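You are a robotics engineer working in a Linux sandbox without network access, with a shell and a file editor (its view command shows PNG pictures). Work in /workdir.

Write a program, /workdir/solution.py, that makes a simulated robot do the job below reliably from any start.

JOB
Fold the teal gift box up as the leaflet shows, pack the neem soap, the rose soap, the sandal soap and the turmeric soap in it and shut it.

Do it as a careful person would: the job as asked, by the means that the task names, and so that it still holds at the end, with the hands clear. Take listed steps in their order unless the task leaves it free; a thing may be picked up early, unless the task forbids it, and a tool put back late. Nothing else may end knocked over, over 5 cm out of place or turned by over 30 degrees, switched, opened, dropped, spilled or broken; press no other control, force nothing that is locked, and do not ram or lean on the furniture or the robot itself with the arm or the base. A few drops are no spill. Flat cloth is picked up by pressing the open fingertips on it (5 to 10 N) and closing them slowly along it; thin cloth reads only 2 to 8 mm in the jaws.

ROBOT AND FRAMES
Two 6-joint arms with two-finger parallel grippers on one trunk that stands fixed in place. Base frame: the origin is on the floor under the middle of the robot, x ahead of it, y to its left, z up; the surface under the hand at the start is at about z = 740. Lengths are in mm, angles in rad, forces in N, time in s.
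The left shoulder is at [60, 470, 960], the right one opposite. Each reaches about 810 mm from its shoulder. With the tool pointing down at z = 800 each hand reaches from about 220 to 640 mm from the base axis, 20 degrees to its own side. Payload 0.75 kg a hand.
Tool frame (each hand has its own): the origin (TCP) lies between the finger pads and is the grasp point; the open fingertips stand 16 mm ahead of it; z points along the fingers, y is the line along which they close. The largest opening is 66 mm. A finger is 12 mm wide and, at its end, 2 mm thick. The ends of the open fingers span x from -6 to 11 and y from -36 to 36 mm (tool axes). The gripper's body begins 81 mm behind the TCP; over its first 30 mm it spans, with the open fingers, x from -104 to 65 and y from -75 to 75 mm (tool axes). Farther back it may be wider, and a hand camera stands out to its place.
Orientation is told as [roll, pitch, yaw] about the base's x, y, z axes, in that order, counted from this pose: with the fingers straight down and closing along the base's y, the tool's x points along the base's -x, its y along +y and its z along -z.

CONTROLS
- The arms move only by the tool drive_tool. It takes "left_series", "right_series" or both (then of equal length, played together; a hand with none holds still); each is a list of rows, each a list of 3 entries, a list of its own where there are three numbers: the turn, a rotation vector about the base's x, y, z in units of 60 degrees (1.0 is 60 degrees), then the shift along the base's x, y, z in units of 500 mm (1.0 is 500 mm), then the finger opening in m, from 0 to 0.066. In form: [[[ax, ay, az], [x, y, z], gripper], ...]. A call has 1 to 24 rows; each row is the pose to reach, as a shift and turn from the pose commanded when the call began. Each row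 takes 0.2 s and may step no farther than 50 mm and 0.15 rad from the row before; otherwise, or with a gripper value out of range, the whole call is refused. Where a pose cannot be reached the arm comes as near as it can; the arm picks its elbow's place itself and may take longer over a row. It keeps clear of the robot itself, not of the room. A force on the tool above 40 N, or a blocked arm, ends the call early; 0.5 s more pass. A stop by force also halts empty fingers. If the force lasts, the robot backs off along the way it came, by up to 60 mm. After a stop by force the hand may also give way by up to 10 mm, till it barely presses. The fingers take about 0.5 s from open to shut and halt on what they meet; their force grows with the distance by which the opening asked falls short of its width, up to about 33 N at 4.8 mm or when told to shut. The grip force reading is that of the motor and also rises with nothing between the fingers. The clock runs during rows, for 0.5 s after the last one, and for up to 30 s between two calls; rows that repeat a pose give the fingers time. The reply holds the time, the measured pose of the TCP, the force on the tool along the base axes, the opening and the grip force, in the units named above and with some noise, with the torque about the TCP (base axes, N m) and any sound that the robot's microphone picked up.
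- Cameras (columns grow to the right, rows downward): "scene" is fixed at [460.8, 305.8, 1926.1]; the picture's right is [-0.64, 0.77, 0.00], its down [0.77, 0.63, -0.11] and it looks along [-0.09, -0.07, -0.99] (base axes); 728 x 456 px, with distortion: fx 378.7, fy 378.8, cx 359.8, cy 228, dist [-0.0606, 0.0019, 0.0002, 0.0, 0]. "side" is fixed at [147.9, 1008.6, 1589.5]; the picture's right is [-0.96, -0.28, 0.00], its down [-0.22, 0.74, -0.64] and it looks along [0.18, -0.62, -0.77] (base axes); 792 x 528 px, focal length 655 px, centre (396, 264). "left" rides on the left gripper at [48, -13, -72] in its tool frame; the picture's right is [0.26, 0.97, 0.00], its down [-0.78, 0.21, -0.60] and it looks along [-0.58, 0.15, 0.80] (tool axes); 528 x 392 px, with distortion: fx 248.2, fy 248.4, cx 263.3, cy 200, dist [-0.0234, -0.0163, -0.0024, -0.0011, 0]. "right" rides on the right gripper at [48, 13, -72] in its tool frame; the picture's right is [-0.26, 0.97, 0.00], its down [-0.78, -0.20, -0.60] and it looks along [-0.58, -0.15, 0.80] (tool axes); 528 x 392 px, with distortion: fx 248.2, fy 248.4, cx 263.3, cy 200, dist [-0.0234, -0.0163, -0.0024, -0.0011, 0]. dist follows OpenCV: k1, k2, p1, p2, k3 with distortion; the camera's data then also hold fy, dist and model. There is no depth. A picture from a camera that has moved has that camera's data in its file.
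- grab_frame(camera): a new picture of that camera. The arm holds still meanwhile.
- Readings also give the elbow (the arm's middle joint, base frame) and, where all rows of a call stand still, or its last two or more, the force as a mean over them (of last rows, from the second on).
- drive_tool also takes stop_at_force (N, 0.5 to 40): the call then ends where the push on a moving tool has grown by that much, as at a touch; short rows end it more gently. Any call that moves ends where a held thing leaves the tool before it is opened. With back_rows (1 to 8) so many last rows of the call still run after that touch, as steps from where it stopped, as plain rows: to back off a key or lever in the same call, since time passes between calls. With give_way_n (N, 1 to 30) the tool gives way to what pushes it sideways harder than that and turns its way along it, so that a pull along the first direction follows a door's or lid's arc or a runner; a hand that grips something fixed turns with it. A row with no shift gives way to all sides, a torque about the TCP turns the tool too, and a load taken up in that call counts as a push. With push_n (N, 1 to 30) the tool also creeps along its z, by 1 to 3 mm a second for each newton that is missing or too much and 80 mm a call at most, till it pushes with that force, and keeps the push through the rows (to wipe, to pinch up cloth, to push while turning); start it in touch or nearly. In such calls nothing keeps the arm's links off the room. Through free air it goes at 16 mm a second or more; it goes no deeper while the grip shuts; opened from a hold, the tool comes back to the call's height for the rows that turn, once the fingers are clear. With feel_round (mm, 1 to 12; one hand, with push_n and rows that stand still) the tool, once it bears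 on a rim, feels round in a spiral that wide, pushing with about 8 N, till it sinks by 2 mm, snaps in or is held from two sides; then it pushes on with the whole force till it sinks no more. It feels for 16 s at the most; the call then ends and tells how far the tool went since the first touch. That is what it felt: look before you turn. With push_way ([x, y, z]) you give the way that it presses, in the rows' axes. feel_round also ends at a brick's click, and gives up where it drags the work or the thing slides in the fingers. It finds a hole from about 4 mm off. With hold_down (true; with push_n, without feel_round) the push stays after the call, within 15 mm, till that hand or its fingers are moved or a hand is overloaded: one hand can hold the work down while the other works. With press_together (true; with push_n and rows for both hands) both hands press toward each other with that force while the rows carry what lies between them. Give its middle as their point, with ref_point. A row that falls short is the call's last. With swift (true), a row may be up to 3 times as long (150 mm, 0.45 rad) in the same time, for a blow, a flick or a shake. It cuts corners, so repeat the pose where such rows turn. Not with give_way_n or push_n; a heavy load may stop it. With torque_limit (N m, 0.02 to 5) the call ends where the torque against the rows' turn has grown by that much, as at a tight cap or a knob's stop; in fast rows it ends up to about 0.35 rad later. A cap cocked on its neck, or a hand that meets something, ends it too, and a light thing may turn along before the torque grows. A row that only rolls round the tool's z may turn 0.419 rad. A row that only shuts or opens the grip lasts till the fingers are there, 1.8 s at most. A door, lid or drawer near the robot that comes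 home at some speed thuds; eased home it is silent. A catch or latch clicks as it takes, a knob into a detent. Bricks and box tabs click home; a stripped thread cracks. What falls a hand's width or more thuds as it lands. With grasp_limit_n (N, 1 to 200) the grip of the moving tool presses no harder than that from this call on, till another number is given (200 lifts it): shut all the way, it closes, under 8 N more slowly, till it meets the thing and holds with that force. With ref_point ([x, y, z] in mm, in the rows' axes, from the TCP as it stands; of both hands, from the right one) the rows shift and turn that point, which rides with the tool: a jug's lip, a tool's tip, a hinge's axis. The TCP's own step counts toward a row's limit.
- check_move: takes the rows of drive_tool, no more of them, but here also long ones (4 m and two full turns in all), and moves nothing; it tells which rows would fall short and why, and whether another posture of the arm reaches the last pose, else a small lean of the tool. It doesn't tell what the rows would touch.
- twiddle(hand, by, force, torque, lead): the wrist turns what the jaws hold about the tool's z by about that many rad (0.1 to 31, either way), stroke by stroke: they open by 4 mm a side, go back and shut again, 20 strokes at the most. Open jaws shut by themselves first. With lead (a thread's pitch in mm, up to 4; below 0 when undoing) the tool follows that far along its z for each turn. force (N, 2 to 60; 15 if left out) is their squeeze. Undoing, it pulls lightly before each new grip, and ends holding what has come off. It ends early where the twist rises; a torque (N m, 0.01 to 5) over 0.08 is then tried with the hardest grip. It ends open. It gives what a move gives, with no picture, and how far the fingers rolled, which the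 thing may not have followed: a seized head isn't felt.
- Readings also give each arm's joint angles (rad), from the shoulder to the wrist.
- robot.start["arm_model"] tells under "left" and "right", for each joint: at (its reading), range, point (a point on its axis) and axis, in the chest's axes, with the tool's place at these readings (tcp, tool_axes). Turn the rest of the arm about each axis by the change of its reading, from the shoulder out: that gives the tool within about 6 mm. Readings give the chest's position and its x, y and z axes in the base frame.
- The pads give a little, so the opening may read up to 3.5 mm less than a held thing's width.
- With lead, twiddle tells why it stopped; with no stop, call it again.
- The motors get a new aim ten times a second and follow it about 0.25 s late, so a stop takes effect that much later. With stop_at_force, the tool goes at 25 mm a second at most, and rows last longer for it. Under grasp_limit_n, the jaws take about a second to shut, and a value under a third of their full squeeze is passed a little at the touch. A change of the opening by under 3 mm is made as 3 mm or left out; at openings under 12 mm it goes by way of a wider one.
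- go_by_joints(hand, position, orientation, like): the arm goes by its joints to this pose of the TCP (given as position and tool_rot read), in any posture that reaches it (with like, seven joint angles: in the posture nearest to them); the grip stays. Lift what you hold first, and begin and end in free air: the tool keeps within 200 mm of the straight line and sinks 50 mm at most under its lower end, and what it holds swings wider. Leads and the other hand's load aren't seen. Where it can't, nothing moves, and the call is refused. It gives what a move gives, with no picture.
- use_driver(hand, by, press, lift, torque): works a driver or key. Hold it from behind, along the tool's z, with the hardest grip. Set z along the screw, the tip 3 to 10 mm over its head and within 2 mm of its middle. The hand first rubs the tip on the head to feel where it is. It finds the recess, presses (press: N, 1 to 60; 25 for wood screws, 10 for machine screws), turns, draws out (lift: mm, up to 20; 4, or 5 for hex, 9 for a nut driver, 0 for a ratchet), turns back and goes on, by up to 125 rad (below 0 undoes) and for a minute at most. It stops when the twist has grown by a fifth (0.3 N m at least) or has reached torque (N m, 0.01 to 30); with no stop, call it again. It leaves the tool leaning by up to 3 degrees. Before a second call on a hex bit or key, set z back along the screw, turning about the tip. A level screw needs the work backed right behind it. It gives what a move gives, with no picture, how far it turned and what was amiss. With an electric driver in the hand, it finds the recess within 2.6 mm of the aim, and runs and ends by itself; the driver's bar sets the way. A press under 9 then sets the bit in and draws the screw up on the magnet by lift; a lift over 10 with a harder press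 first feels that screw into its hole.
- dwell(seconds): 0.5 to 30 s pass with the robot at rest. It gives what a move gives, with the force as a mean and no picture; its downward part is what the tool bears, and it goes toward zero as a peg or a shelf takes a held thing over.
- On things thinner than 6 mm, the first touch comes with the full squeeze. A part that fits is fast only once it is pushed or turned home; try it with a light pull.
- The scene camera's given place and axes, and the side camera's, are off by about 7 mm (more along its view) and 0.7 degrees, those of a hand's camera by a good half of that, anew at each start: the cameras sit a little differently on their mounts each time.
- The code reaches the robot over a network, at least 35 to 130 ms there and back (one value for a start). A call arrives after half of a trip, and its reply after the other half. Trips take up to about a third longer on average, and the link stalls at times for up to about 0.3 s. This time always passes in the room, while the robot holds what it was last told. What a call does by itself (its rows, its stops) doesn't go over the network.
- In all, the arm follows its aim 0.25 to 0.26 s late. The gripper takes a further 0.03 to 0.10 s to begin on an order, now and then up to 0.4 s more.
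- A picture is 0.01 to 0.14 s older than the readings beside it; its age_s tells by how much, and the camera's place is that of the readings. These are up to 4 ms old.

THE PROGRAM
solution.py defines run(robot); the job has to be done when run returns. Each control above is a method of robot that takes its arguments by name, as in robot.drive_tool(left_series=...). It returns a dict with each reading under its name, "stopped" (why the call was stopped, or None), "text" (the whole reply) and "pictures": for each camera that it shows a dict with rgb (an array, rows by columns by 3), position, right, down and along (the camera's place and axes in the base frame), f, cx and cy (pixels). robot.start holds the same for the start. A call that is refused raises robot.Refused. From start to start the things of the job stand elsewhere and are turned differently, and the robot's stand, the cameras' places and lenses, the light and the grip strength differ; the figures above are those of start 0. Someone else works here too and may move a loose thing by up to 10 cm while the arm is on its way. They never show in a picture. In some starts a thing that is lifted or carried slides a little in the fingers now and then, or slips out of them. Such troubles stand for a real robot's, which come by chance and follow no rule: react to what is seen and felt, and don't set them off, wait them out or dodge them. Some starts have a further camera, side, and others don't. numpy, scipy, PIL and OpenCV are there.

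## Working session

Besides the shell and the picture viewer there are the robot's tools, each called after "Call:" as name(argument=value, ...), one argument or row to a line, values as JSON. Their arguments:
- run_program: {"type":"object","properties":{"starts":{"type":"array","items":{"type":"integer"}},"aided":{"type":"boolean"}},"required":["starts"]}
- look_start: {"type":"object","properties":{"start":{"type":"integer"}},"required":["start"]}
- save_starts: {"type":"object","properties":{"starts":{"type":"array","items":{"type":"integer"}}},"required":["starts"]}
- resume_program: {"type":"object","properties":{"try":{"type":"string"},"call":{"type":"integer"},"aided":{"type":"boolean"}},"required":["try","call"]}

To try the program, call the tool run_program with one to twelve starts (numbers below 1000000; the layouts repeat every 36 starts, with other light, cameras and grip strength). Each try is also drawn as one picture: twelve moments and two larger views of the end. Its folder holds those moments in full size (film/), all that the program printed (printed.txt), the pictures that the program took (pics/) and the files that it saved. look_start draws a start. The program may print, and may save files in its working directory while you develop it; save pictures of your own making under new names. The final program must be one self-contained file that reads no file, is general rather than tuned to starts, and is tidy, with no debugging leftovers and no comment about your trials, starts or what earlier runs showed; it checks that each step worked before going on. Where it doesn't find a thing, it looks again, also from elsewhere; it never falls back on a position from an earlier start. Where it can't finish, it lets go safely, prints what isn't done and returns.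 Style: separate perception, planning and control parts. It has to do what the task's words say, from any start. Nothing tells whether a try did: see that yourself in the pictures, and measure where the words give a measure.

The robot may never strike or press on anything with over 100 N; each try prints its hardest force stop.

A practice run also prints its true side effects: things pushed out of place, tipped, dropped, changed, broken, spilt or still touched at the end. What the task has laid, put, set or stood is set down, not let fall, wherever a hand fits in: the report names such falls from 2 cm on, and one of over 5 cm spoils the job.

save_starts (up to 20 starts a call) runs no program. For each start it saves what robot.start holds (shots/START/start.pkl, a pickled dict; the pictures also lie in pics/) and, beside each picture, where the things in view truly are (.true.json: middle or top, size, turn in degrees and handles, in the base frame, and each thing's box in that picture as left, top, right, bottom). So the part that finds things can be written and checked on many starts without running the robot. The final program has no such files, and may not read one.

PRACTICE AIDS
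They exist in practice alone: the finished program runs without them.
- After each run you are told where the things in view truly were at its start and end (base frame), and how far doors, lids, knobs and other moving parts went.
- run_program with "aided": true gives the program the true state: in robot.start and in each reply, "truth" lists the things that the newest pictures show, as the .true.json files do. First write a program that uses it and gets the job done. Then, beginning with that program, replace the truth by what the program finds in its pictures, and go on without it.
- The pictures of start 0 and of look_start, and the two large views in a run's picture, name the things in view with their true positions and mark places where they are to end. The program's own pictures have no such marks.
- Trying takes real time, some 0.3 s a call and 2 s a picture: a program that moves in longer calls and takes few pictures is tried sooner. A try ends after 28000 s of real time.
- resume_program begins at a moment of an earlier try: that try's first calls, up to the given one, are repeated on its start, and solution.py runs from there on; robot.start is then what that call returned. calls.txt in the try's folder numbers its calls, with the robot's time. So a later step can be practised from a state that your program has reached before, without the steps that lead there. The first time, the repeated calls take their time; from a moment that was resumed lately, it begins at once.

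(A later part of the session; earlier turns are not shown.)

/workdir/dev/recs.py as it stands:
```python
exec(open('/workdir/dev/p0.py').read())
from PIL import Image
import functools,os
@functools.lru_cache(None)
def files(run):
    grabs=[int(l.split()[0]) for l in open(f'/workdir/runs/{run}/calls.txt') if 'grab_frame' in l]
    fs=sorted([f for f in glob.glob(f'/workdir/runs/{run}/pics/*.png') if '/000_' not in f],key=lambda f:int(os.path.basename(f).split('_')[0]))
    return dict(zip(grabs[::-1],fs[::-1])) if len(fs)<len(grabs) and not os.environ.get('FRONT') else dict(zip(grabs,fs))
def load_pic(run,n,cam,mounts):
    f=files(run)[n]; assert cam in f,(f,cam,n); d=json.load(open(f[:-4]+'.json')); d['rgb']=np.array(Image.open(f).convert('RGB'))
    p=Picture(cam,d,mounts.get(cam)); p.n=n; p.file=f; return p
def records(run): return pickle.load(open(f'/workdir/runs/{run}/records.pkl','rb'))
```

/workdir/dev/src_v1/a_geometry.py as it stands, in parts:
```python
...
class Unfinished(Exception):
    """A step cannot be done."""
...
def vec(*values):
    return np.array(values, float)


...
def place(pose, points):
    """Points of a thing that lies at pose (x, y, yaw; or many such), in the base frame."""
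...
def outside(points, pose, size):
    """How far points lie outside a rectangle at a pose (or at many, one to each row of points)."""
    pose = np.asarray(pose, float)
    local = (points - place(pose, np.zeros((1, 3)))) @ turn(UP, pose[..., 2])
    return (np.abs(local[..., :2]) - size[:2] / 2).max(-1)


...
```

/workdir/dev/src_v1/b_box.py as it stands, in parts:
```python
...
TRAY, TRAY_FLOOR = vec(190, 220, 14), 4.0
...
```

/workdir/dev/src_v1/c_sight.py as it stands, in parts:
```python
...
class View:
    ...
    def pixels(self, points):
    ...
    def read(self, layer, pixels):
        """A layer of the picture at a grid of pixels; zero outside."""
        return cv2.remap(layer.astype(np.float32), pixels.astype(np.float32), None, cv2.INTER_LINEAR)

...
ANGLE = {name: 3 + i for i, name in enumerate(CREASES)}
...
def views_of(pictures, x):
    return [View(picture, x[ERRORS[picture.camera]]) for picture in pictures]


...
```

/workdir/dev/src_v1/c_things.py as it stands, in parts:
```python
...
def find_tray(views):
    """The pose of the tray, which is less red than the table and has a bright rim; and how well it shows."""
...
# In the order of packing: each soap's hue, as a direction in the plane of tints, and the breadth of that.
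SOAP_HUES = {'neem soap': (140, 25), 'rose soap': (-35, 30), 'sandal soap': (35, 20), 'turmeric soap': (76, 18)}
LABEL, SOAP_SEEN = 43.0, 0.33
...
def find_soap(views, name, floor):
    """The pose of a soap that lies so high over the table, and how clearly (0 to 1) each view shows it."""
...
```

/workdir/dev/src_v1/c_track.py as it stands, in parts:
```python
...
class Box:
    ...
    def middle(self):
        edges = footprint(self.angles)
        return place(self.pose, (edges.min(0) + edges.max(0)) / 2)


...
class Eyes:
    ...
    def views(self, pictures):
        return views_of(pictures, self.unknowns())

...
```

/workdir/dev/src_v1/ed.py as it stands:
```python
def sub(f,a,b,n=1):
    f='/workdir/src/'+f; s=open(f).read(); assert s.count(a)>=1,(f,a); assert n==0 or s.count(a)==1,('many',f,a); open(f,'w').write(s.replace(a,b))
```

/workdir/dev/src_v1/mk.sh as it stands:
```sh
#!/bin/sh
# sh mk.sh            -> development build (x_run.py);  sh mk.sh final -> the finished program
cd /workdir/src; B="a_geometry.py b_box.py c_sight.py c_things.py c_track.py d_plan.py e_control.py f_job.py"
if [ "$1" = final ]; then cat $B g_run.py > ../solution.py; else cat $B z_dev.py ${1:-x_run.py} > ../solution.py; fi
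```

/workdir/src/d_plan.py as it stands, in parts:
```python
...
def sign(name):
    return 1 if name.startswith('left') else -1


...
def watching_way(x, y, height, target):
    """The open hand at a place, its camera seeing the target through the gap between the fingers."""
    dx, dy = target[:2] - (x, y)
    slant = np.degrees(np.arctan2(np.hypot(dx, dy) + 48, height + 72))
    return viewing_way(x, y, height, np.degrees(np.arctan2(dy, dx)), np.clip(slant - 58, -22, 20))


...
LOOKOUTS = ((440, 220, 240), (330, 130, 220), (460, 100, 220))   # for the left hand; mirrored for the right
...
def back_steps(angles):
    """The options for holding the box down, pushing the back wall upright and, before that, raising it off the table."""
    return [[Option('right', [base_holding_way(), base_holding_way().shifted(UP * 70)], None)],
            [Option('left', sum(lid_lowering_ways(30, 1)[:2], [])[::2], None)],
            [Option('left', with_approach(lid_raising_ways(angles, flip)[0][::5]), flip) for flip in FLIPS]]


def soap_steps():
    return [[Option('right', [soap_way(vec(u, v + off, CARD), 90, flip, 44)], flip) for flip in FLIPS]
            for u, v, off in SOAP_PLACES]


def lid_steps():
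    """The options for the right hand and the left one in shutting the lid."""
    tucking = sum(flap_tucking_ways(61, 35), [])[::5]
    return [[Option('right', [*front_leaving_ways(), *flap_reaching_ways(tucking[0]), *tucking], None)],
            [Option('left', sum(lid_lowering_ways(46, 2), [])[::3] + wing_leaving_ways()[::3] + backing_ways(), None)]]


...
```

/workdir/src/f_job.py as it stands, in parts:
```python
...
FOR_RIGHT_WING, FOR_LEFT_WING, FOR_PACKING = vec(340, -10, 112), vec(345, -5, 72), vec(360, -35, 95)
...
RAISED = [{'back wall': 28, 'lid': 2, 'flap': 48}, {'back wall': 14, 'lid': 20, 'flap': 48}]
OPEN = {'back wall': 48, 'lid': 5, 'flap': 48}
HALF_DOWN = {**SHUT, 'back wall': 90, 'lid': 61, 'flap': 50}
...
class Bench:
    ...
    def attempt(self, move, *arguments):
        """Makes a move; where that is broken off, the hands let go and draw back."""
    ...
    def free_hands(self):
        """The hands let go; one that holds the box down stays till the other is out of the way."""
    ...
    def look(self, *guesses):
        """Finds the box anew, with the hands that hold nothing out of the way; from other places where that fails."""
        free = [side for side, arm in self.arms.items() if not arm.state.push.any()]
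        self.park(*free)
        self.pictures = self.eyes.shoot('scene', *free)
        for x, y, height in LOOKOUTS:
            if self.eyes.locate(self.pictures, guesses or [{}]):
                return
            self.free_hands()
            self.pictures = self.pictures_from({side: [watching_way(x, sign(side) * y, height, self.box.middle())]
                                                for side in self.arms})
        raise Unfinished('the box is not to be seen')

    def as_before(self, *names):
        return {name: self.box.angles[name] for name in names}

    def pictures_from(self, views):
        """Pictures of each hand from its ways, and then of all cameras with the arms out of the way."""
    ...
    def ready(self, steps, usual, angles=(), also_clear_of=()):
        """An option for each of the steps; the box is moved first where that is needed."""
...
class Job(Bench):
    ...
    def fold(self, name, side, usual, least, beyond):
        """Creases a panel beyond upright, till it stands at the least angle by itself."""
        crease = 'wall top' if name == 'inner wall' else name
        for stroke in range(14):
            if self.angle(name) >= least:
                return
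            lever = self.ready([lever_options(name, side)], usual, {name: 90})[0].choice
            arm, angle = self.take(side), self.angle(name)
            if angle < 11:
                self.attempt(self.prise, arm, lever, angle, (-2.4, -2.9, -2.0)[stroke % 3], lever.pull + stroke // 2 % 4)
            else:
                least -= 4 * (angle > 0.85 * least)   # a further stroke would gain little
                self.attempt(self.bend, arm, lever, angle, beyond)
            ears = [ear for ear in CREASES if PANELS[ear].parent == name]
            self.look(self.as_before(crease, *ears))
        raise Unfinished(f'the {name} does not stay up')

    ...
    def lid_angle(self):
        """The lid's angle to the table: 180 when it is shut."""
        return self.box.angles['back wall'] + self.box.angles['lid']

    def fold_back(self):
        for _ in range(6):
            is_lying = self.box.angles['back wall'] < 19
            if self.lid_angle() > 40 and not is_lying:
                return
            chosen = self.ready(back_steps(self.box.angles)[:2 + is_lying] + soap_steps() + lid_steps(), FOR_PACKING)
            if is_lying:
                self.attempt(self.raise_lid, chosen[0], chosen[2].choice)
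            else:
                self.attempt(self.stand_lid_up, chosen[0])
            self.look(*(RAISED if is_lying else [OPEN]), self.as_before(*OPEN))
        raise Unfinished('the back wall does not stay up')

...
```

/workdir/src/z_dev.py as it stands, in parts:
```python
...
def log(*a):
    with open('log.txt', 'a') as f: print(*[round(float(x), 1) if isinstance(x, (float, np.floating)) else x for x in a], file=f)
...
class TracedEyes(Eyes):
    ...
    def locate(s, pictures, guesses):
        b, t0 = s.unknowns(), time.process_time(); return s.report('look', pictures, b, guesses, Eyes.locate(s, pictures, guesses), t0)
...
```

View /tmp/m.png

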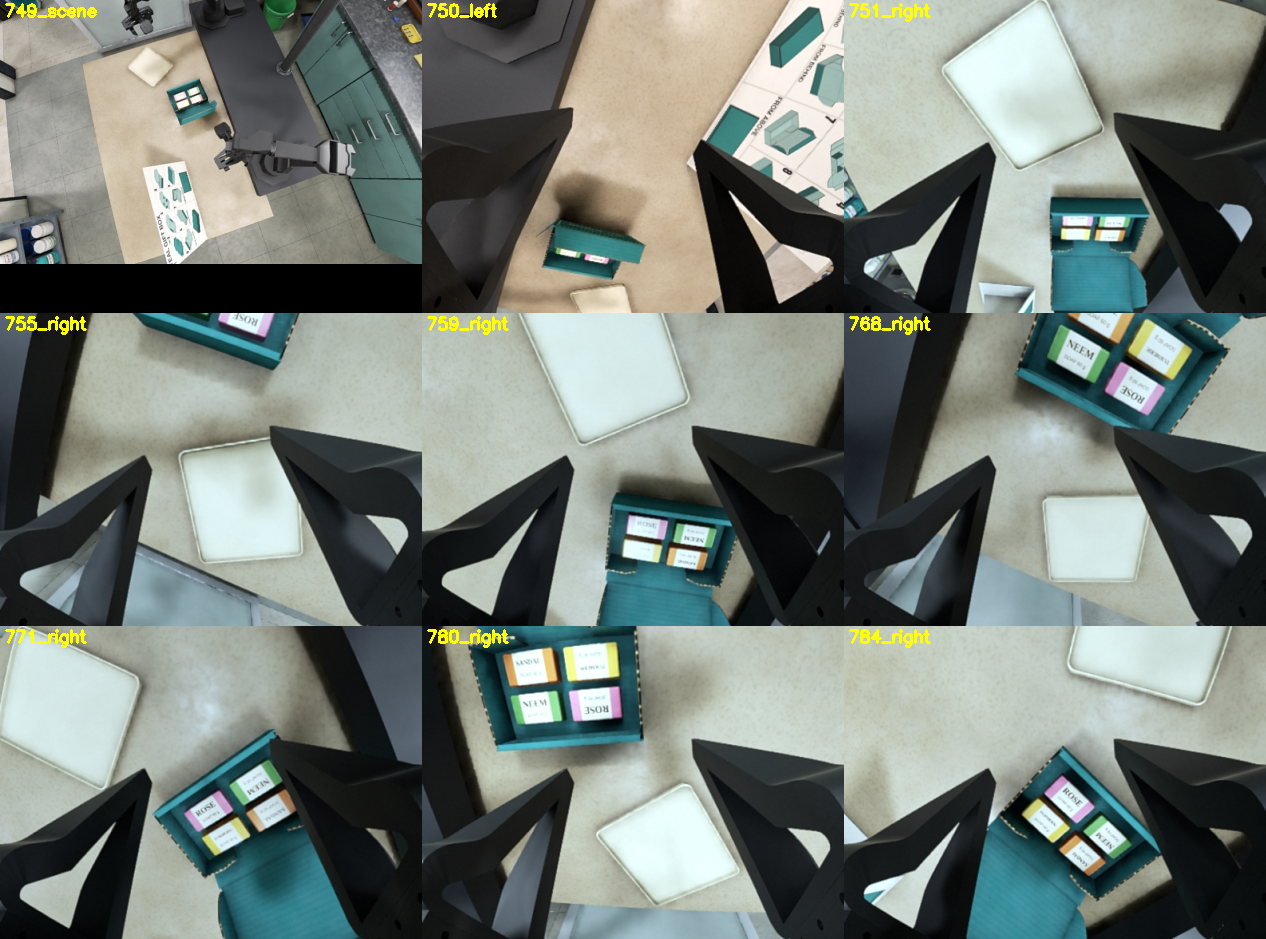

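```bash
cd /workdir && cat dev/p0.py && grep -n "class Picture" -A62 src/c_sight.py | head -120 && cat > /tmp/t2.py <<'EOF'
exec(open('/workdir/dev/recs.py').read())
run='105_start125'; mounts,R=records(run); x=R[-1]['after']
for grp in ([(719,'scene'),(720,'left'),(721,'right')],[(725,'right'),(729,'right'),(732,'scene'),(733,'left'),(734,'right')],[(738,'right'),(741,'right'),(744,'scene'),(745,'left'),(746,'right')],[(750,'right'),(754,'right'),(757,'scene'),(758,'left'),(759,'right')]):
    P=[load_pic(run,n,c,mounts) for n,c in grp]; V=views_of(P,x)
    for name in SOAP_HUES:
        pose,cl=find_soap(V,name,TRAY_FLOOR); print(grp[0][0],name,np.round(pose),np.round(cl,2))
    pose=vec(399,-3,4)
    for v in V:
        pts=place(pose,np.array([[u,w,25] for u in (-28,28) for w in (-10,0,10)])); px=np.int32(np.round(v.pixels(pts)))
        try: t=v.picture.tint[px[:,1],px[:,0]]; print('   ',v.picture.camera,np.round(np.degrees(np.arctan2(t[:,1],t[:,0]))),np.round(np.hypot(*t.T),2))
        except IndexError: pass
EOF
python3 /tmp/t2.py
```

```text
import sys,time,pickle,json,glob; sys.path.insert(0,'/workdir'); sys.path.insert(0,'/workdir/dev')
exec(''.join(open('/workdir/src/'+f).read() for f in('a_geometry.py','b_box.py','c_sight.py','c_things.py','c_track.py')))
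np.set_printoptions(linewidth=220,suppress=True,precision=1)
def mount_of(start,h):
    c=Picture(h,start['pictures'][h]); R=Rotation.from_euler('xyz',start[h+'_tool_rot']).as_matrix()@FINGERS_DOWN
    return R.T@(c.p-start[h+'_position']),R.T@c.R
def draw(pics,x,reach=2,zoom=1):
    out=[]
    for v in views_of(pics,x):
        im=cv2.resize(v.picture.rgb[...,::-1].astype(np.uint8),None,fx=zoom,fy=zoom,interpolation=cv2.INTER_CUBIC); sh=Shape(x)
        for P in sh.polygons: cv2.polylines(im,[np.int32(((v.pixels(along_outline(P,10))+.5)*zoom-.5)*8)],True,(0,255,255),1,cv2.LINE_AA,3)
        for t in sh.match(v,reach).target: cv2.circle(im,tuple(np.int32((t+.5)*zoom)),1,(0,0,255),-1)
        out.append(im)
    return out
17:class Picture:
18-    """A picture sorted by colour, its lens, and the place that is given for its camera."""
19-
20-    def __init__(self, camera, data, mount=None):
21-        self.camera, self.mount = camera, mount
22-        self.p = vec(*data['position'])
23-        self.R = Rotation.from_matrix(np.array([data['right'], data['down'], data['along']]).T).as_matrix()
24-        self.focal, self.middle = vec(data['f'], data.get('fy', data['f'])), vec(data['cx'], data['cy'])
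25-        self.distortion = data.get('dist', np.zeros(5))
26-        if mount:
27-            tool = self.R @ mount[1].T
28-            self.joints = inverse(camera, self.p - tool @ mount[0], tool)
29-        self.rgb = data['rgb'].astype(np.float32)
30-        self.teal = self.rgb @ np.float32([-1, 0.5, 0.5])
31-        self.light, smooth = self.rgb.mean(2), cv2.GaussianBlur(self.rgb, (0, 0), 0.6)
32-        self.is_teal = self.teal / (3 * self.light + 30) > 0.09
33-        self.yellow = smooth @ np.float32([0.7, 0.3, -1])
34-        warmth = self.yellow / (smooth.sum(2) + 30)
35-        beige = (self.light > 100) & (warmth > 0.03)
36-        warmth, light = warmth - np.median(np.r_[warmth[beige], 0.08]), self.light / np.median(np.r_[self.light[beige], 160])
37-        self.is_table = ((warmth > -0.034) & (light > 0.62)) | ((warmth > -0.012) & (light > 0.42))
38-        self.is_white = ((warmth < -0.034) & (light > 0.8) | (warmth < -0.018) & (light > 1.2)) & (warmth > -0.13)
39-        tint = -np.diff(smooth) / (smooth.sum(2, keepdims=True) + 30)   # red over green, green over blue
40-        self.tint = tint - np.median(np.r_[tint[beige], [[0.04, 0.05]]], 0)
41-        self.is_plain = self.is_table & (np.linalg.norm(self.tint, axis=2) < 0.06)
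42-        lit = np.percentile(np.r_[self.light[self.is_teal], 1], 85)
43-        self.kind = np.uint8(np.where(self.is_teal, shade((0.8 - self.light / lit) / 0.35), self.is_table))
44-
45-
46-class View:
47-    """A picture with its camera where it truly is. The errors are those of the camera's place
48-    (mm and mrad along its axes) and, for a hand's camera, the flaws of its arm."""
49-
50-    def __init__(self, picture, errors):
51-        self.picture, p, R = picture, picture.p, picture.R
52-        if picture.mount:
53-            tcp, tool = Flaws(picture.camera, errors[6:]).forward(picture.joints)
54-            p, R = tcp + tool @ picture.mount[0], tool @ picture.mount[1]
55-        self.p, self.R = p + R @ errors[:3], R @ cv2.Rodrigues(errors[3:6] / 1000)[0]
56-
57-    def pixels(self, points):
58-        local = (points - self.p) @ self.R
59-        x, y = np.moveaxis(local[..., :2] / np.maximum(local[..., 2:], 5), -1, 0)
60-        k1, k2, p1, p2, k3 = self.picture.distortion
61-        r2 = np.minimum(x * x + y * y, 2.6)   # beyond the picture's corners the lens model is void
62-        gain, xy = 1 + r2 * (k1 + r2 * (k2 + r2 * k3)), np.clip(x * y, -1.3, 1.3)
63-        bent = np.stack([x * gain + 2 * p1 * xy + p2 * (r2 + 2 * np.minimum(x * x, r2)),
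64-                         y * gain + 2 * p2 * xy + p1 * (r2 + 2 * np.minimum(y * y, r2))], -1)
65-        return np.clip(bent * self.picture.focal + self.picture.middle, -3000, 3000)
66-
67-    def read(self, layer, pixels):
68-        """A layer of the picture at a grid of pixels; zero outside."""
69-        return cv2.remap(layer.astype(np.float32), pixels.astype(np.float32), None, cv2.INTER_LINEAR)
70-
71-    def paint(self, polygons, values):
72-        """A picture of convex polygons (or the hulls of solids), the higher over the lower."""
73-        canvas = np.zeros(self.picture.light.shape, np.uint8)
74-        ends = np.cumsum([len(polygon) for polygon in polygons])[:-1]
75-        corners = np.split(np.int32(self.pixels(np.concatenate(polygons)) * 8), ends)
76-        for i in np.argsort([polygon[:, 2].sum() / len(polygon) for polygon in polygons]):
77-            cv2.fillConvexPoly(canvas, cv2.convexHull(corners[i]), int(values[i]), shift=3)
78-        return canvas
79-
719 neem soap [316. -62.   6.] [0.4 0.2 0.2]
719 rose soap [378.  -5. 105.] [ 0.2 -0.   0. ]
719 sandal soap [318.  -7.   5.] [0.  0.  0.3]
719 turmeric soap [353.  15. 102.] [0.  0.  0.1]
    scene [-158. -152. -170.  154.  165.  151.] [0. 0. 0. 0. 0. 0.]
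    left [-171. -170. -170. -171. -171. -171.] [0.3 0.3 0.2 0.2 0.3 0.3]
    right [102. 103. 117. 109. 103.  98.] [0.1 0.1 0.1 0.1 0.1 0.1]
725 neem soap [316. -59. 188.] [0.5 0.5 0.4 0.1 0.2]
725 rose soap [379.  -8. 104.] [ 0.   0.   0.1 -0.   0. ]
725 sandal soap [318.  -8.  11.] [0.  0.5 0.  0.  0.3]
725 turmeric soap [346.  31. 106.] [0.  0.1 0.  0.  0.1]
    right [-131. -124. -128. -128. -125. -125.] [0. 0. 0. 0. 0. 0.]
    right [ 112.  112.  118. -122. -122. -123.] [0.1 0.1 0.1 0.1 0.1 0.1]
    scene [-158. -154. -170.  153.  162.  150.] [0. 0. 0. 0. 0. 0.]
    left [-171. -171. -170. -171. -171. -171.] [0.3 0.3 0.3 0.3 0.3 0.3]
    right [103. 103. 131. 107. 104. 106.] [0.1 0.1 0.1 0.1 0.1 0.1]
738 neem soap [316. -64. 184.] [0.8 0.7 0.4 0.2 0.2]
738 rose soap [401. -59.   6.] [0.8 0.6 0.3 0.2 0. ]
738 sandal soap [316. -12.   5.] [0.5 0.4 0.  0.  0.3]
738 turmeric soap [400. -10.   8.] [0.3 0.2 0.  0.  0. ]
    right [ 94.  96. 101.  94.  94.  90.] [0.1 0.1 0.1 0.1 0.1 0.2]
    right [96. 99. 99. 95. 95. 92.] [0.1 0.1 0.1 0.1 0.1 0.1]
    scene [-159. -150. -172.  153.  164.  149.] [0. 0. 0. 0. 0. 0.]
    left [-171. -171. -171. -170. -171. -171.] [0.3 0.3 0.3 0.2 0.3 0.3]
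    right [105. 104. 115. 107. 101.  96.] [0.1 0.1 0.1 0.1 0.1 0.1]
750 neem soap [317. -64. 184.] [0.7 0.6 0.4 0.2 0.2]
750 rose soap [401. -59.   4.] [0.7 0.6 0.3 0.2 0. ]
750 sandal soap [317. -12. 184.] [0.5 0.6 0.  0.  0.3]
750 turmeric soap [399.  -8.   4.] [0.2 0.5 0.  0.  0.1]
    right [96. 97. 97. 95. 95. 90.] [0.1 0.1 0.1 0.1 0.1 0.1]
    right [93. 93. 93. 93. 93. 90.] [0.1 0.1 0.1 0.1 0.1 0.1]
    scene [-157. -151. -173.  155.  166.  151.] [0. 0. 0. 0. 0. 0.]
    left [-170. -171. -170. -170. -171. -171.] [0.3 0.3 0.2 0.3 0.3 0.3]
    right [102. 104. 113. 109. 103.  99.] [0.1 0.1 0.1 0.1 0.1 0.1]
```

```bash
cd /workdir && cat > dev/hues.py <<'EOF'
exec(open('/workdir/dev/recs.py').read())
import collections
H=collections.defaultdict(list)
for run in [os.path.basename(p) for p in sorted(glob.glob('/workdir/runs/10[35]_start*'))]:
    mounts,R=records(run); row=collections.defaultdict(list)
    for r in R:
        if r['kind']!='look' or r['after'][ANGLE['lid']]>30 or r['after'][ANGLE['flap']]<20: continue
        try: P=[load_pic(run,n,c,mounts) for n,c in r['pics']]
        except (KeyError,AssertionError): continue
        for v in views_of(P,r['after']):
            for name in SOAP_HUES:
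                t=r['th'].get(name)
                if not t: continue
                pose=vec(*t['centre'][:2],t['yaw']); inbox=outside(vec(*pose[:2],0)[None],r['after'][:3],vec(133,203))[0]<0
                px=v.pixels(place(pose,np.array([[u,w,24] for u in np.r_[-40:-17:2,18:41:2] for w in range(-24,25,3)])))
                tt=np.stack([v.read(v.picture.tint[...,i],px[None])[0] for i in (0,1)],1); hue=np.degrees(np.arctan2(tt[:,1],tt[:,0])); s=np.hypot(*tt.T)
                ok=(s>0.06)&(np.abs(hue-SOAP_HUES[name][0])<45)
                if ok.mean()>0.12: row[name,bool(inbox),v.picture.camera].append(np.median(hue[ok]))
    for k,v in row.items(): H[k].append(np.median(v))
for k in sorted(H): print(k,len(H[k]),np.sort(np.int32(H[k])))
EOF
time python3 dev/hues.py
```

```text
('neem soap', False, 'left') 12 [141 142 142 142 143 143 144 145 145 145 146 148]
('neem soap', False, 'right') 18 [140 140 141 142 142 142 143 143 143 143 144 144 144 144 144 145 146 151]
('neem soap', False, 'scene') 18 [136 136 137 138 139 139 140 141 141 141 141 141 142 143 143 143 144 148]
('neem soap', True, 'left') 18 [146 147 147 147 148 148 148 148 148 149 149 149 149 150 151 152 156 156]
('neem soap', True, 'right') 18 [146 146 147 148 149 150 150 151 151 151 151 151 151 152 152 153 154 157]
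('neem soap', True, 'scene') 18 [146 148 148 152 154 155 155 156 157 158 159 159 161 162 164 164 166 174]
('rose soap', False, 'left') 9 [-48 -44 -44 -44 -43 -40 -38 -37 -32]
('rose soap', False, 'right') 17 [-55 -54 -54 -51 -51 -50 -49 -48 -47 -47 -46 -45 -44 -44 -43 -43 -42]
('rose soap', False, 'scene') 18 [-55 -52 -50 -47 -47 -47 -46 -45 -43 -42 -42 -39 -39 -39 -38 -38 -34 -33]
('rose soap', True, 'left') 18 [-59 -59 -57 -57 -57 -56 -56 -56 -56 -55 -54 -54 -54 -53 -52 -51 -51 -48]
('rose soap', True, 'right') 18 [-70 -68 -67 -65 -61 -61 -59 -58 -58 -57 -57 -56 -56 -54 -54 -53 -53 -51]
('rose soap', True, 'scene') 18 [-75 -75 -71 -70 -67 -66 -65 -62 -61 -61 -61 -60 -55 -55 -54 -54 -53 -52]
('sandal soap', False, 'left') 10 [24 25 25 27 30 30 31 31 33 36]
('sandal soap', False, 'right') 18 [26 26 26 26 28 28 28 29 31 32 35 35 35 40 42 46 49 54]
('sandal soap', False, 'scene') 18 [25 28 28 29 31 31 33 33 33 35 35 36 36 36 39 40 40 44]
('sandal soap', True, 'left') 16 [28 29 30 30 32 35 35 36 37 38 39 40 40 41 41 41]
('sandal soap', True, 'right') 18 [26 27 28 28 29 29 29 30 30 31 31 33 33 37 39 40 41 45]
('sandal soap', True, 'scene') 14 [20 23 24 25 26 26 29 30 32 33 33 35 36 39]
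('turmeric soap', False, 'left') 9 [78 80 81 82 83 84 85 89 89]
('turmeric soap', False, 'right') 18 [83 84 85 85 85 86 87 87 87 87 88 88 88 88 89 90 91 97]
('turmeric soap', False, 'scene') 18 [74 82 82 83 83 83 83 83 84 84 85 85 86 86 87 88 88 90]
('turmeric soap', True, 'left') 15 [86 88 90 90 90 91 91 92 92 92 93 94 94 95 98]
('turmeric soap', True, 'right') 18 [ 87  88  89  89  90  90  91  91  91  91  91  92  93  95  97  97 104 104]
('turmeric soap', True, 'scene') 11 [69 88 89 90 91 92 96 98 98 99 99]
real	0m29.431s
user	0m28.816s
sys	0m0.408s
```

```bash
cd /workdir && cat > dev/soapeval.py <<'EOF'
exec(open('/workdir/dev/recs.py').read())
import collections
SETS={'old':{'neem soap': (140, 25), 'rose soap': (-35, 30), 'sandal soap': (35, 20), 'turmeric soap': (76, 18)},
      'new':{'neem soap': (145, 25), 'rose soap': (-52, 33), 'sandal soap': (37, 23), 'turmeric soap': (89, 25)}}
SOAP_HUES.update(SETS[sys.argv[1]]); C=collections.defaultdict(list)
for run in [os.path.basename(p) for p in sorted(glob.glob('/workdir/runs/10[35]_start*'))]:
    mounts,R=records(run); L=open(f'/workdir/runs/{run}/log.txt').read()
    part=L.split('== packing the soaps')[1].split('== shutting')[0]; ns=[int(l.split()[0]) for l in part.split('\n') if ' look ' in l]
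    for r in R:
        if r['pics'][-1][0] not in ns: continue
        try: V=views_of([load_pic(run,n,c,mounts) for n,c in r['pics']],r['after'])
        except (KeyError,AssertionError): continue
        for name in SOAP_HUES:
            t=r['th'].get(name)
            if not t: continue
            inbox=outside(vec(*t['centre'][:2],0)[None],r['after'][:3],vec(133,203))[0]<0
            pose,cl=find_soap(V,name,TRAY_FLOOR); e=np.linalg.norm(pose[:2]-t['centre'][:2]); a=abs((pose[2]-t['yaw']+90)%180-90)
            C[run[:3],name,bool(inbox)].append((cl.max(),e,a))
            if cl.max()>SOAP_SEEN and (e>16 or a>15): print('WRONG',run,r['pics'][-1][0],name,inbox,np.round(cl,2),round(e),round(a))
for k in sorted(C):
    c=np.array(C[k]); seen=c[:,0]>SOAP_SEEN
    print(k,len(c),'unseen',(~seen).sum(),'clear min/med %.2f %.2f'%(c[:,0].min(),np.median(c[:,0])),'err med/max %.1f %.1f'%(np.median(c[seen,1]),c[seen,1].max()),'yaw %.1f %.1f'%(np.median(c[seen,2]),c[seen,2].max()))
EOF
(python3 dev/soapeval.py old > /tmp/o1.txt 2>&1 & python3 dev/soapeval.py new > /tmp/o2.txt 2>&1; wait); echo OLD; cat /tmp/o1.txt; echo NEW; cat /tmp/o2.txt
```

```text
OLD
WRONG 105_start125 648 turmeric soap False [0.3 0.5 0. ] 3 70
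('103', 'neem soap', False) 9 unseen 0 clear min/med 0.78 0.87 err med/max 4.9 6.4 yaw 0.5 2.0
('103', 'neem soap', True) 48 unseen 0 clear min/med 0.41 0.68 err med/max 3.3 6.7 yaw 1.0 3.5
('103', 'rose soap', False) 21 unseen 0 clear min/med 0.62 0.86 err med/max 4.5 9.8 yaw 1.0 2.0
('103', 'rose soap', True) 36 unseen 0 clear min/med 0.56 0.71 err med/max 3.2 8.3 yaw 1.0 6.0
('103', 'sandal soap', False) 33 unseen 0 clear min/med 0.72 0.81 err med/max 4.3 8.0 yaw 1.0 3.5
('103', 'sandal soap', True) 24 unseen 0 clear min/med 0.40 0.46 err med/max 3.9 6.5 yaw 1.8 4.0
('103', 'turmeric soap', False) 45 unseen 0 clear min/med 0.49 0.79 err med/max 4.6 8.5 yaw 1.0 6.5
('103', 'turmeric soap', True) 12 unseen 0 clear min/med 0.36 0.47 err med/max 3.8 7.6 yaw 3.0 13.0
('105', 'neem soap', False) 4 unseen 0 clear min/med 0.80 0.83 err med/max 4.1 5.0 yaw 0.5 1.5
('105', 'neem soap', True) 25 unseen 1 clear min/med 0.26 0.64 err med/max 4.4 6.3 yaw 1.0 2.5
('105', 'rose soap', False) 10 unseen 0 clear min/med 0.80 0.85 err med/max 4.2 5.8 yaw 1.0 2.0
('105', 'rose soap', True) 19 unseen 6 clear min/med 0.09 0.60 err med/max 5.2 8.5 yaw 1.5 4.0
('105', 'sandal soap', False) 17 unseen 0 clear min/med 0.75 0.83 err med/max 4.1 8.0 yaw 1.0 4.0
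('105', 'sandal soap', True) 12 unseen 3 clear min/med 0.18 0.36 err med/max 4.7 5.7 yaw 2.0 5.0
('105', 'turmeric soap', False) 23 unseen 2 clear min/med 0.11 0.79 err med/max 4.0 6.9 yaw 1.0 70.0
('105', 'turmeric soap', True) 6 unseen 5 clear min/med 0.08 0.26 err med/max 7.1 7.1 yaw 0.0 0.0
NEW
('103', 'neem soap', False) 9 unseen 0 clear min/med 0.77 0.85 err med/max 5.1 6.2 yaw 1.0 2.0
('103', 'neem soap', True) 48 unseen 0 clear min/med 0.44 0.70 err med/max 3.5 6.7 yaw 1.5 3.5
('103', 'rose soap', False) 21 unseen 0 clear min/med 0.59 0.86 err med/max 5.3 9.3 yaw 1.0 2.0
('103', 'rose soap', True) 36 unseen 0 clear min/med 0.58 0.79 err med/max 3.3 8.6 yaw 1.0 4.0
('103', 'sandal soap', False) 33 unseen 0 clear min/med 0.72 0.81 err med/max 4.6 8.0 yaw 1.0 3.5
('103', 'sandal soap', True) 24 unseen 0 clear min/med 0.40 0.47 err med/max 3.3 6.5 yaw 1.0 4.0
('103', 'turmeric soap', False) 45 unseen 0 clear min/med 0.50 0.76 err med/max 4.2 8.5 yaw 1.0 4.0
('103', 'turmeric soap', True) 12 unseen 0 clear min/med 0.53 0.61 err med/max 3.7 7.6 yaw 1.5 6.0
('105', 'neem soap', False) 4 unseen 0 clear min/med 0.82 0.83 err med/max 4.1 5.3 yaw 1.0 1.5
('105', 'neem soap', True) 25 unseen 0 clear min/med 0.44 0.69 err med/max 4.5 5.9 yaw 1.0 5.0
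('105', 'rose soap', False) 10 unseen 0 clear min/med 0.74 0.82 err med/max 4.2 6.1 yaw 1.2 2.0
('105', 'rose soap', True) 19 unseen 4 clear min/med 0.09 0.63 err med/max 4.3 8.0 yaw 1.5 3.5
('105', 'sandal soap', False) 17 unseen 0 clear min/med 0.72 0.83 err med/max 4.1 6.2 yaw 1.0 3.0
('105', 'sandal soap', True) 12 unseen 2 clear min/med 0.17 0.39 err med/max 4.6 6.4 yaw 2.0 5.5
('105', 'turmeric soap', False) 23 unseen 0 clear min/med 0.58 0.76 err med/max 4.4 7.2 yaw 1.0 2.0
('105', 'turmeric soap', True) 6 unseen 3 clear min/med 0.11 0.31 err med/max 5.8 6.2 yaw 1.0 1.5
```

```bash
cd /workdir && sed -n '/== creasing the wings/,/== folding the back/p' runs/105_start121/log.txt | cut -c1-170 | head -44; echo ......; sed -n '/== folding the back/,/== packing/p' runs/105_start128/log.txt | cut -c1-190; echo ......; grep -h -A9 '== folding the back' runs/105_start12[0146]/log.txt | grep -E 'look|L1' | cut -c1-190; grep -h -B1 '== packing' runs/105_start12[0146]/log.txt | grep look | cut -c1-190
```

```text
== creasing the wings and the flap
  prise left [200. -97.] 1
   touch left -2.1 err [-0.0, 1.4, 0.5]
   slack -2.3
   widths 41.8/43 g0.0 F24
422 t831 look [341 -39  95] e [-2.4  1.1 -0.1] 407/0  fw=84(89) wt=85(95) rfe=82(90) rw=13 1.2s
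  bend left [200. -97.] 1
   touch left -2.0 err [1.7, -2.1, 0.5]
   widths 45.9/48 g0.0 F22
435 t860 look [336 -37  94] e [-2.   1.3 -0.2] 398/1  wt=85(95) rfe=83(90) rw=12 1.2s
  bend left [200. -97.] 1
   touch left -2.2 err [1.4, -0.8, 0.5]
   widths 48.8/49 g0.1 F22
448 t888 look [335 -36  94] e [-2.4  0.8 -0.3] 412/1  fw=84(89) wt=85(95) rfe=83(90) rw=14 1.1s
  bend left [200. -97.] 1
   touch left -1.9 err [4.2, -0.8, 0.5]
   widths 45.5/48 g0.0 F21
461 t917 look [333 -34  94] e [-2.7  1.3  0. ] 368/1  fw=84(89) wt=85(95) rfe=83(90) rw=14 0.9s
  bend left [200. -97.] 1
   touch left -2.0 err [3.9, 1.2, 0.5]
   widths 46.6/48 g0.1 F22
474 t945 look [329 -33  93] e [-2.   0.4 -0.1] 366/2  fw=84(89) wt=85(95) rfe=83(90) rw=15 1.0s
  bend left [200. -97.] 1
   touch left -2.2 err [2.5, -1.1, 0.5]
   widths 47.4/48 g0.1 F23
487 t973 look [327 -31  92] e [-1.6  1.3 -0.1] 346/0  fw=84(89) wt=85(95) rfe=83(90) rw=15 1.1s
  bend left [200. -97.] 1
   touch left -1.7 err [2.1, -2.2, 0.5]
   widths 47.0/48 g0.2 F23
500 t1002 look [326 -31  91] e [-1.8  1.3 -0. ] 357/0  fw=84(89) wt=85(95) rfe=83(90) rw=15 1.0s
  bend left [200. -97.] 1
   touch left -2.1 err [0.1, -0.6, 0.5]
   widths 47.4/48 g2.4 F22
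513 t1030 look [323 -31  91] e [-2.3  0.3 -0.1] 324/2  wt=85(95) rfe=83(90) rw=44(44) 1.2s
  bend left [200. -97.] 1
   touch left -1.7 err [1.6, -1.0, 0.5]
   widths 12.6/13 g0.1 F18
528 t1063 look [320 -29  90] e [-2.8  0.7 -0.3] 315/1  wt=85(95) rfe=83(90) rw=93(91) 1.2s
  carry [340. -10.  72.]
   pinch 1.9 32.5
541 t1093 look [340  -9  71] e [-1.8  0.8 -0.1] 391/2  fw=84(89) wt=85(95) rfe=83(90) 0.9s
  prise left [200.  97.] 1
   touch left -1.9 err [3.0, -0.6, 0.5]
   slack 1.3
......
== folding the back wall up
  carry [360. -40.  95.]
   pinch 1.7 33.0
640 t1341 look [358 -39  95] e [-2.   1.2 -0.1] 358/0  fw=83(89) wt=72(90) lfe=82(90) rfe=81(90) 1.1s
  raise_lid
   touch right -0.4 err [-0.1, 0.4, 0.5]
   pinch 2.0 20.3
      655 L1891 l err [-0.  0. -5.] w 2.0/0 g 20.4 F [ 26.  14. -11.] TILT 1 | [ 1. -2.  1.] wt=84 iw=95 bw=58 l=20 f=30 rbe=87
      660 L1893 l err [-0.  2. -2.] w 2.0/0 g 20.3 F [-13.  -9.  -2.] | [ 1. -2.  1.] bw=26 l=15 f=43
668 t1390 look [358 -38  96] e [-1.4  1.5 -0. ] 305/3  fw=83(89) wt=71(84) iw=85(95) bw=19 l=24(13) f=37(44) lfe=82(90) rfe=81(90) rbe=80 2.1s
  raise_lid
   touch right -0.4 err [1.9, 0.2, 0.5]
   pinch 2.2 20.0
      683 L1891 l err [ 0.  1. -8.] w 2.0/0 g 20.9 F [ 19.  14. -11.] | [ 0. -2.  0.] bw=62 f=20
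      688 L1893 l err [-0. -0. -3.] w 2.0/0 g 20.1 F [-14. -11.  -6.] | [ 0. -2.  0.] bw=29 l=10 f=30 rbe=82
696 t1439 look [358 -36  95] e [-2.5  0.8 -0.6] 287/3  fw=84(89) wt=71(84) iw=85(95) bw=28 l=12(10) f=32(34) lfe=82(90) rfe=81(90) 1.9s
== packing the soaps
......
550 t1130 look [355 -35  95] e [-1.4  1.9 -0.2] 393/1  fw=83(89) wt=67(88) iw=86(91) lfe=84(90) rfe=80(90) 1.2s
      566 L1891 l err [-1.  1. -2.] w 2.1/0 g 20.2 F [ 27.  15. -10.] TILT 1 | [-0. -1.  1.] wt=88 iw=91 bw=66 l=9 f=36 lbe=88 rbe=88
      571 L1893 l err [-2.  1. -1.] w 2.1/0 g 20.4 F [-14.  -8.  -3.] | [-1. -1.  0.] bw=35 l=2 f=50 lbe=86 rbe=86
579 t1180 look [355 -36  95] e [-1.   0.6  0.5] 319/4  fw=84(89) wt=69(88) iw=86(91) bw=22 l=13(0) f=43(50) lfe=84(90) rfe=80(90) 2.0s
      613 L1891 l err [ 1.  1. -5.] w 2.2/0 g 19.4 F [ 16.  19. -10.] | [ 1. -1.  1.] wt=95 iw=84 bw=65 l=9 f=27 lbe=88 rbe=88
      618 L1893 l err [ 2.  3. -2.] w 2.2/0 g 20.1 F [ -4. -15.  -2.] | [ 1. -1.  1.] bw=34 l=2 f=40 lbe=86 rbe=86
626 t1255 look [335 -30  72] e [-1.   1.1 -0.1] 289/2  fw=84(89) wt=85(95) bw=29 l=3(0) f=35(40) rfe=83(90) 2.7s
      640 L1909 l err [ 3. -3. -2.] w 65.9/65 g 0.0 F [13. 10.  3.] | [ 0. -2.  0.] bw=90 l=16 lbe=90 lw=51 rbe=90
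      585 L1891 l err [ 1.  1. -4.] w 2.1/0 g 20.0 F [18. 20. -9.] | [ 0. -0.  1.] wt=92 iw=87 bw=65 l=9 f=37 lbe=88 rbe=88
      590 L1893 l err [ 4. -0. -3.] w 2.1/0 g 20.1 F [ -5. -18.  -1.] | [ 1. -1.  0.] bw=33 l=2 f=52 lbe=86 rbe=85
598 t1213 look [346 -17  71] e [-1.1  0.3  0.1] 369/7  fw=83(89) wt=65(92) bw=29 l=2(0) f=50(52) rfe=84(90) 2.2s
      612 L1909 l err [ 3. -0. -1.] w 66.0/65 g 0.0 F [12. 11.  3.] | [ 0. -1. -0.] bw=90 l=18 lbe=90 lw=51 rbe=90
595 t1210 look [358 -38  95] e [-1.9  1.9  0.1] 395/1  fw=83(89) wt=73(91) iw=77(88) lfe=84(90) rfe=82(90) 0.7s
      610 L1891 l err [-1.  2. -4.] w 2.1/0 g 17.0 F [ 27.  15. -12.] | [ 0. -1.  1.] wt=91 iw=88 bw=67 l=8 f=35 lbe=88 rbe=88
      615 L1893 l err [ 2.  2. -3.] w 2.1/0 g 16.6 F [-13.  -8.  -2.] | [ 0. -1.  1.] bw=34 l=2 f=50 lbe=86 rbe=85
623 t1258 look [358 -37  95] e [-1.7  0.8 -0.1] 331/3  fw=83(89) wt=73(91) iw=77(88) bw=30 l=2(0) f=51(51) lfe=83(90) rfe=81(90) 2.5s
604 t1226 look [355 -36  95] e [-1.6  1.  -0.2] 306/14  fw=84(89) wt=69(88) iw=86(91) bw=39 l=8(1) f=63(50) lfe=84(90) rfe=80(90) 1.1s
652 t1306 look [336 -29  72] e [-0.8  1.  -0.2] 271/2  fw=81(89) wt=75(95) bw=46 l=5(4) f=40(42) rfe=84(90) 1.9s
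624 t1262 look [346 -16  71] e [-1.6  0.9  0.2] 330/2  fw=83(89) wt=64(92) bw=43 l=11(6) f=49(52) rfe=84(90) 1.8s
649 t1306 look [357 -37  95] e [-1.7  1.5  0. ] 267/1  fw=83(89) wt=72(91) iw=76(88) bw=48 l=3(6) f=68(51) lfe=83(90) rfe=82(90) 2.2s
```

```bash
cd /workdir && grep -B6 -A6 'reach' runs/105_start120/log.txt | cut -c1-200; grep -c 'reach' runs/103_*/log.txt; awk '$1>=400 && $1<=408' runs/105_start120/calls.txt | cut -c1-200
```

```text
      389 slid r err [0. 0. 0.] w 10.8/0 g 9.1 F [11. -9.  5.] | [ 1. -1.  0.] fw=90 wt=72 iw=108 lfe=90 lbe=86 rs=89 rfe=90 rbe=85
397 t812 look [340 -53  96] e [-1.4  0.7 -0.1] 406/2  fw=85(90) wt=67(80) iw=88(99) ls=90(89) rfe=79(90) 2.5s
  lock_front
  !! 402 ['r']  ['heard: click, click'] [-1  0  5]
   pinch 8.7 9.6
      405 slid r err [0. 0. 0.] w 9.0/0 g 9.5 F [ 3. -3. 16.] | [-1. -0.  0.] wt=81 iw=99 ls=89
  !! 406 ['r']  ["right hand out of reach, approached as far as the arm can: row 1 (row 1: the arm can't take that p [-4 -6  0]
   blocked in lock_front out of reach
  free_hands
411 t841 look [339 -53  96] e [-1.   0.8 -0.1] 400/2  fw=84(90) wt=69(81) iw=88(98) rfe=79(90) 2.7s
  lock_front
   pinch 9.0 7.2
      419 slid r err [0. 0. 0.] w 9.0/0 g 9.1 F [-5.  6. 14.] | [-3. -1.  0.]
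430 t880 look [339 -56  96] e [-1.3  0.   0.3] 392/2  fw=84(89) wt=69(88) iw=85(91) rfe=79(90) 2.7s
runs/103_start28/log.txt:0
runs/103_start29/log.txt:0
runs/103_start31/log.txt:0
runs/103_start32/log.txt:2
runs/103_start34/log.txt:0
runs/103_start35/log.txt:0
runs/103_start43/log.txt:0
runs/103_start46/log.txt:0
runs/103_start47/log.txt:0
runs/103_start54/log.txt:0
runs/103_start55/log.txt:0
runs/103_start61/log.txt:0
400 821.0 s drive_tool
401 821.8 s drive_tool
402 828.6 s drive_tool
403 830.2 s drive_tool
404 831.6 s drive_tool
405 831.6 s grab_frame
406 833.4 s drive_tool
407 836.0 s drive_tool
408 841.4 s drive_tool
```

```bash
cd /workdir/src && cat > /tmp/e1.py <<'EOF'
from ed import sub
f='f_job.py'
sub('c_things.py',"SOAP_HUES = {'neem soap': (140, 25), 'rose soap': (-35, 30), 'sandal soap': (35, 20), 'turmeric soap': (76, 18)}",
 "SOAP_HUES = {'neem soap': (145, 25), 'rose soap': (-52, 33), 'sandal soap': (37, 23), 'turmeric soap': (89, 25)}")
sub(f,"""        for x, y, height in LOOKOUTS:
            if self.eyes.locate(self.pictures, guesses or [{}]):
                return
            self.free_hands()
            self.pictures = self.pictures_from({side: [watching_way(x, sign(side) * y, height, self.box.middle())]
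                                                for side in self.arms})
        raise Unfinished('the box is not to be seen')
""","""        for pictures in self.looks(self.arms, [self.box.middle()]):
            if self.eyes.locate(pictures, guesses or [{}]):
                return
            self.free_hands()
        raise Unfinished('the box is not to be seen')

    def looks(self, sides, targets):
        \"\"\"The pictures at hand; then new ones, with these hands looking at the targets from one lookout after another.\"\"\"
        yield self.pictures
        for x, y, height in LOOKOUTS:
            self.pictures = self.pictures_from({side: [watching_way(x, sign(side) * y, height, target) for target in targets]
                                                for side in sides})
            yield self.pictures
""")
sub(f,"""        for x, y, height in LOOKOUTS:
            self.tray, clearness = find_tray(self.eyes.views(self.pictures))
            if clearness > 0.2:
                return
            self.pictures = self.pictures_from({'right': [watching_way(x, -y, height, vec(500, -300))]})
""","""        for pictures in self.looks(['right'], [vec(500, -300)]):
            self.tray, clearness = find_tray(self.eyes.views(pictures))
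            if clearness > 0.2:
                return
""")
sub(f,"""        for x, y, height in LOOKOUTS:
            pose, clearness = find_soap(self.eyes.views(self.pictures), name, TRAY_FLOOR)
            if clearness.max() > SOAP_SEEN:
                return pose
            self.pictures = self.pictures_from({'right': [watching_way(x, -y, height, target) for target in (self.tray, self.box.pose)]})
""","""        for pictures in self.looks(['right'], [self.tray, self.box.pose]):
            pose, clearness = find_soap(self.eyes.views(pictures), name, TRAY_FLOOR)
            if clearness.max() > SOAP_SEEN:
                return pose
""")
sub(f,"""            if angle < 11:
                self.attempt(self.prise""","""            if angle < (18, 11)[stroke % 2]:   # where the edge is barely off the table, both strokes get their turn
                self.attempt(self.prise""")
sub(f,"""            is_lying = self.box.angles['back wall'] < 19
            if self.lid_angle() > 40 and not is_lying:
                return
            chosen = self.ready(back_steps(self.box.angles)[:2 + is_lying] + soap_steps() + lid_steps(), FOR_PACKING)
            if is_lying:
                self.attempt(self.raise_lid, chosen[0], chosen[2].choice)
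            else:
                self.attempt(self.stand_lid_up, chosen[0])
            self.look(*(RAISED if is_lying else [OPEN]), self.as_before(*OPEN))
""","""            is_lying = self.box.angles['back wall'] < 17
            chosen = self.ready(back_steps(self.box.angles)[:2 + is_lying] + soap_steps() + lid_steps(), FOR_PACKING)
            if is_lying:
                self.attempt(self.raise_lid, chosen[0], chosen[2].choice)
                self.look(*RAISED, self.as_before(*OPEN))
            else:
                was_upright = self.attempt(self.stand_lid_up, chosen[0])
                self.look(OPEN, self.as_before(*OPEN))
                if was_upright and self.box.angles['back wall'] > 30 and self.lid_angle() > 42:   # it springs half way back
                    return
""")
sub(f,"OPEN = {'back wall': 48, 'lid': 5, 'flap': 48}","OPEN = {'back wall': 46, 'lid': 5, 'flap': 48}")
EOF
PYTHONPATH=. python3 /tmp/e1.py && sh mk.sh final && cd /workdir && cat > /tmp/t3.py <<'EOF'
exec(open('/workdir/dev/recs.py').read())
if sys.argv[1]=='a':
    run='105_start125'; mounts,R=records(run); x=R[-1]['after']
    for grp in ([(719,'scene'),(720,'left'),(721,'right')],[(725,'right'),(729,'right'),(732,'scene'),(733,'left'),(734,'right')],[(738,'right'),(741,'right'),(744,'scene'),(745,'left'),(746,'right')],[(750,'right'),(754,'right'),(757,'scene'),(758,'left'),(759,'right')]):
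        V=views_of([load_pic(run,n,c,mounts) for n,c in grp],x)
        print(grp[0][0],*[f'{name[:4]} {np.int32(p)} {c.max():.2f}' for name in SOAP_HUES for p,c in [find_soap(V,name,TRAY_FLOOR)]])
else:
    out=[]
    for run in [os.path.basename(p) for p in sorted(glob.glob('/workdir/runs/10[35]_start*'))]:
        mounts,R=records(run); r=R[1]
        try: V=views_of([load_pic(run,n,c,mounts) for n,c in r['pics']],r['after'])
        except (KeyError,AssertionError): continue
        for name in SOAP_HUES:
            if name in r['th']:
                t=r['th'][name]; p,c=find_soap(V,name,TRAY_FLOOR); out.append((c.max(),np.linalg.norm(p[:2]-t['centre'][:2]),abs((p[2]-t['yaw']+90)%180-90)))
    out=np.array(out); print(len(out),out.min(0),out.max(0))
EOF
(python3 /tmp/t3.py a > /tmp/o1.txt 2>&1 & python3 /tmp/t3.py b > /tmp/o2.txt 2>&1; wait); cat /tmp/o1.txt /tmp/o2.txt; python3 src/mock.py 2 5 2>&1 | cut -c1-260
```

```text
719 neem [315 -62   5] 0.53 rose [375 -11 105] 0.17 sand [340  15 105] 0.20 turm [349  20 101] 0.11
725 neem [316 -59 188] 0.53 rose [402 -59   3] 0.80 sand [316  -6 187] 0.53 turm [373  21 106] 0.12
738 neem [316 -64   4] 0.87 rose [401 -59 185] 0.86 sand [315 -12 185] 0.73 turm [399  -8 184] 0.69
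750 neem [317 -62   3] 0.75 rose [401 -59   4] 0.85 sand [316 -12 183] 0.62 turm [399  -8   4] 0.68
72 [0.5 0.5 0. ] [ 0.9 11.2  6.5]
2 466 1193 head 1264 0.33 carry_soap T690,-250 s340,50,-17 P B B c370,-50,25 P B B c350,0,90 T T c340,-60,95 P B B R c350,-10,112 P B B B c340,-10,72 P B P B R S T490,-250 C p403,184,72 T447,-33 ok
MOCK blocked close_lid a wing has caught on a side [360. -40.  95.]
5 442 1139 head 0 0.51 carry_soap T580,-300 P B B c370,-50,25 P B B c350,0,90 T T c340,-60,95 P B B R c350,-10,112 P B B B c340,-10,72 P B P B c360,-40,95 R S T520,-310 p356,0,95 T460,-211 ok
```

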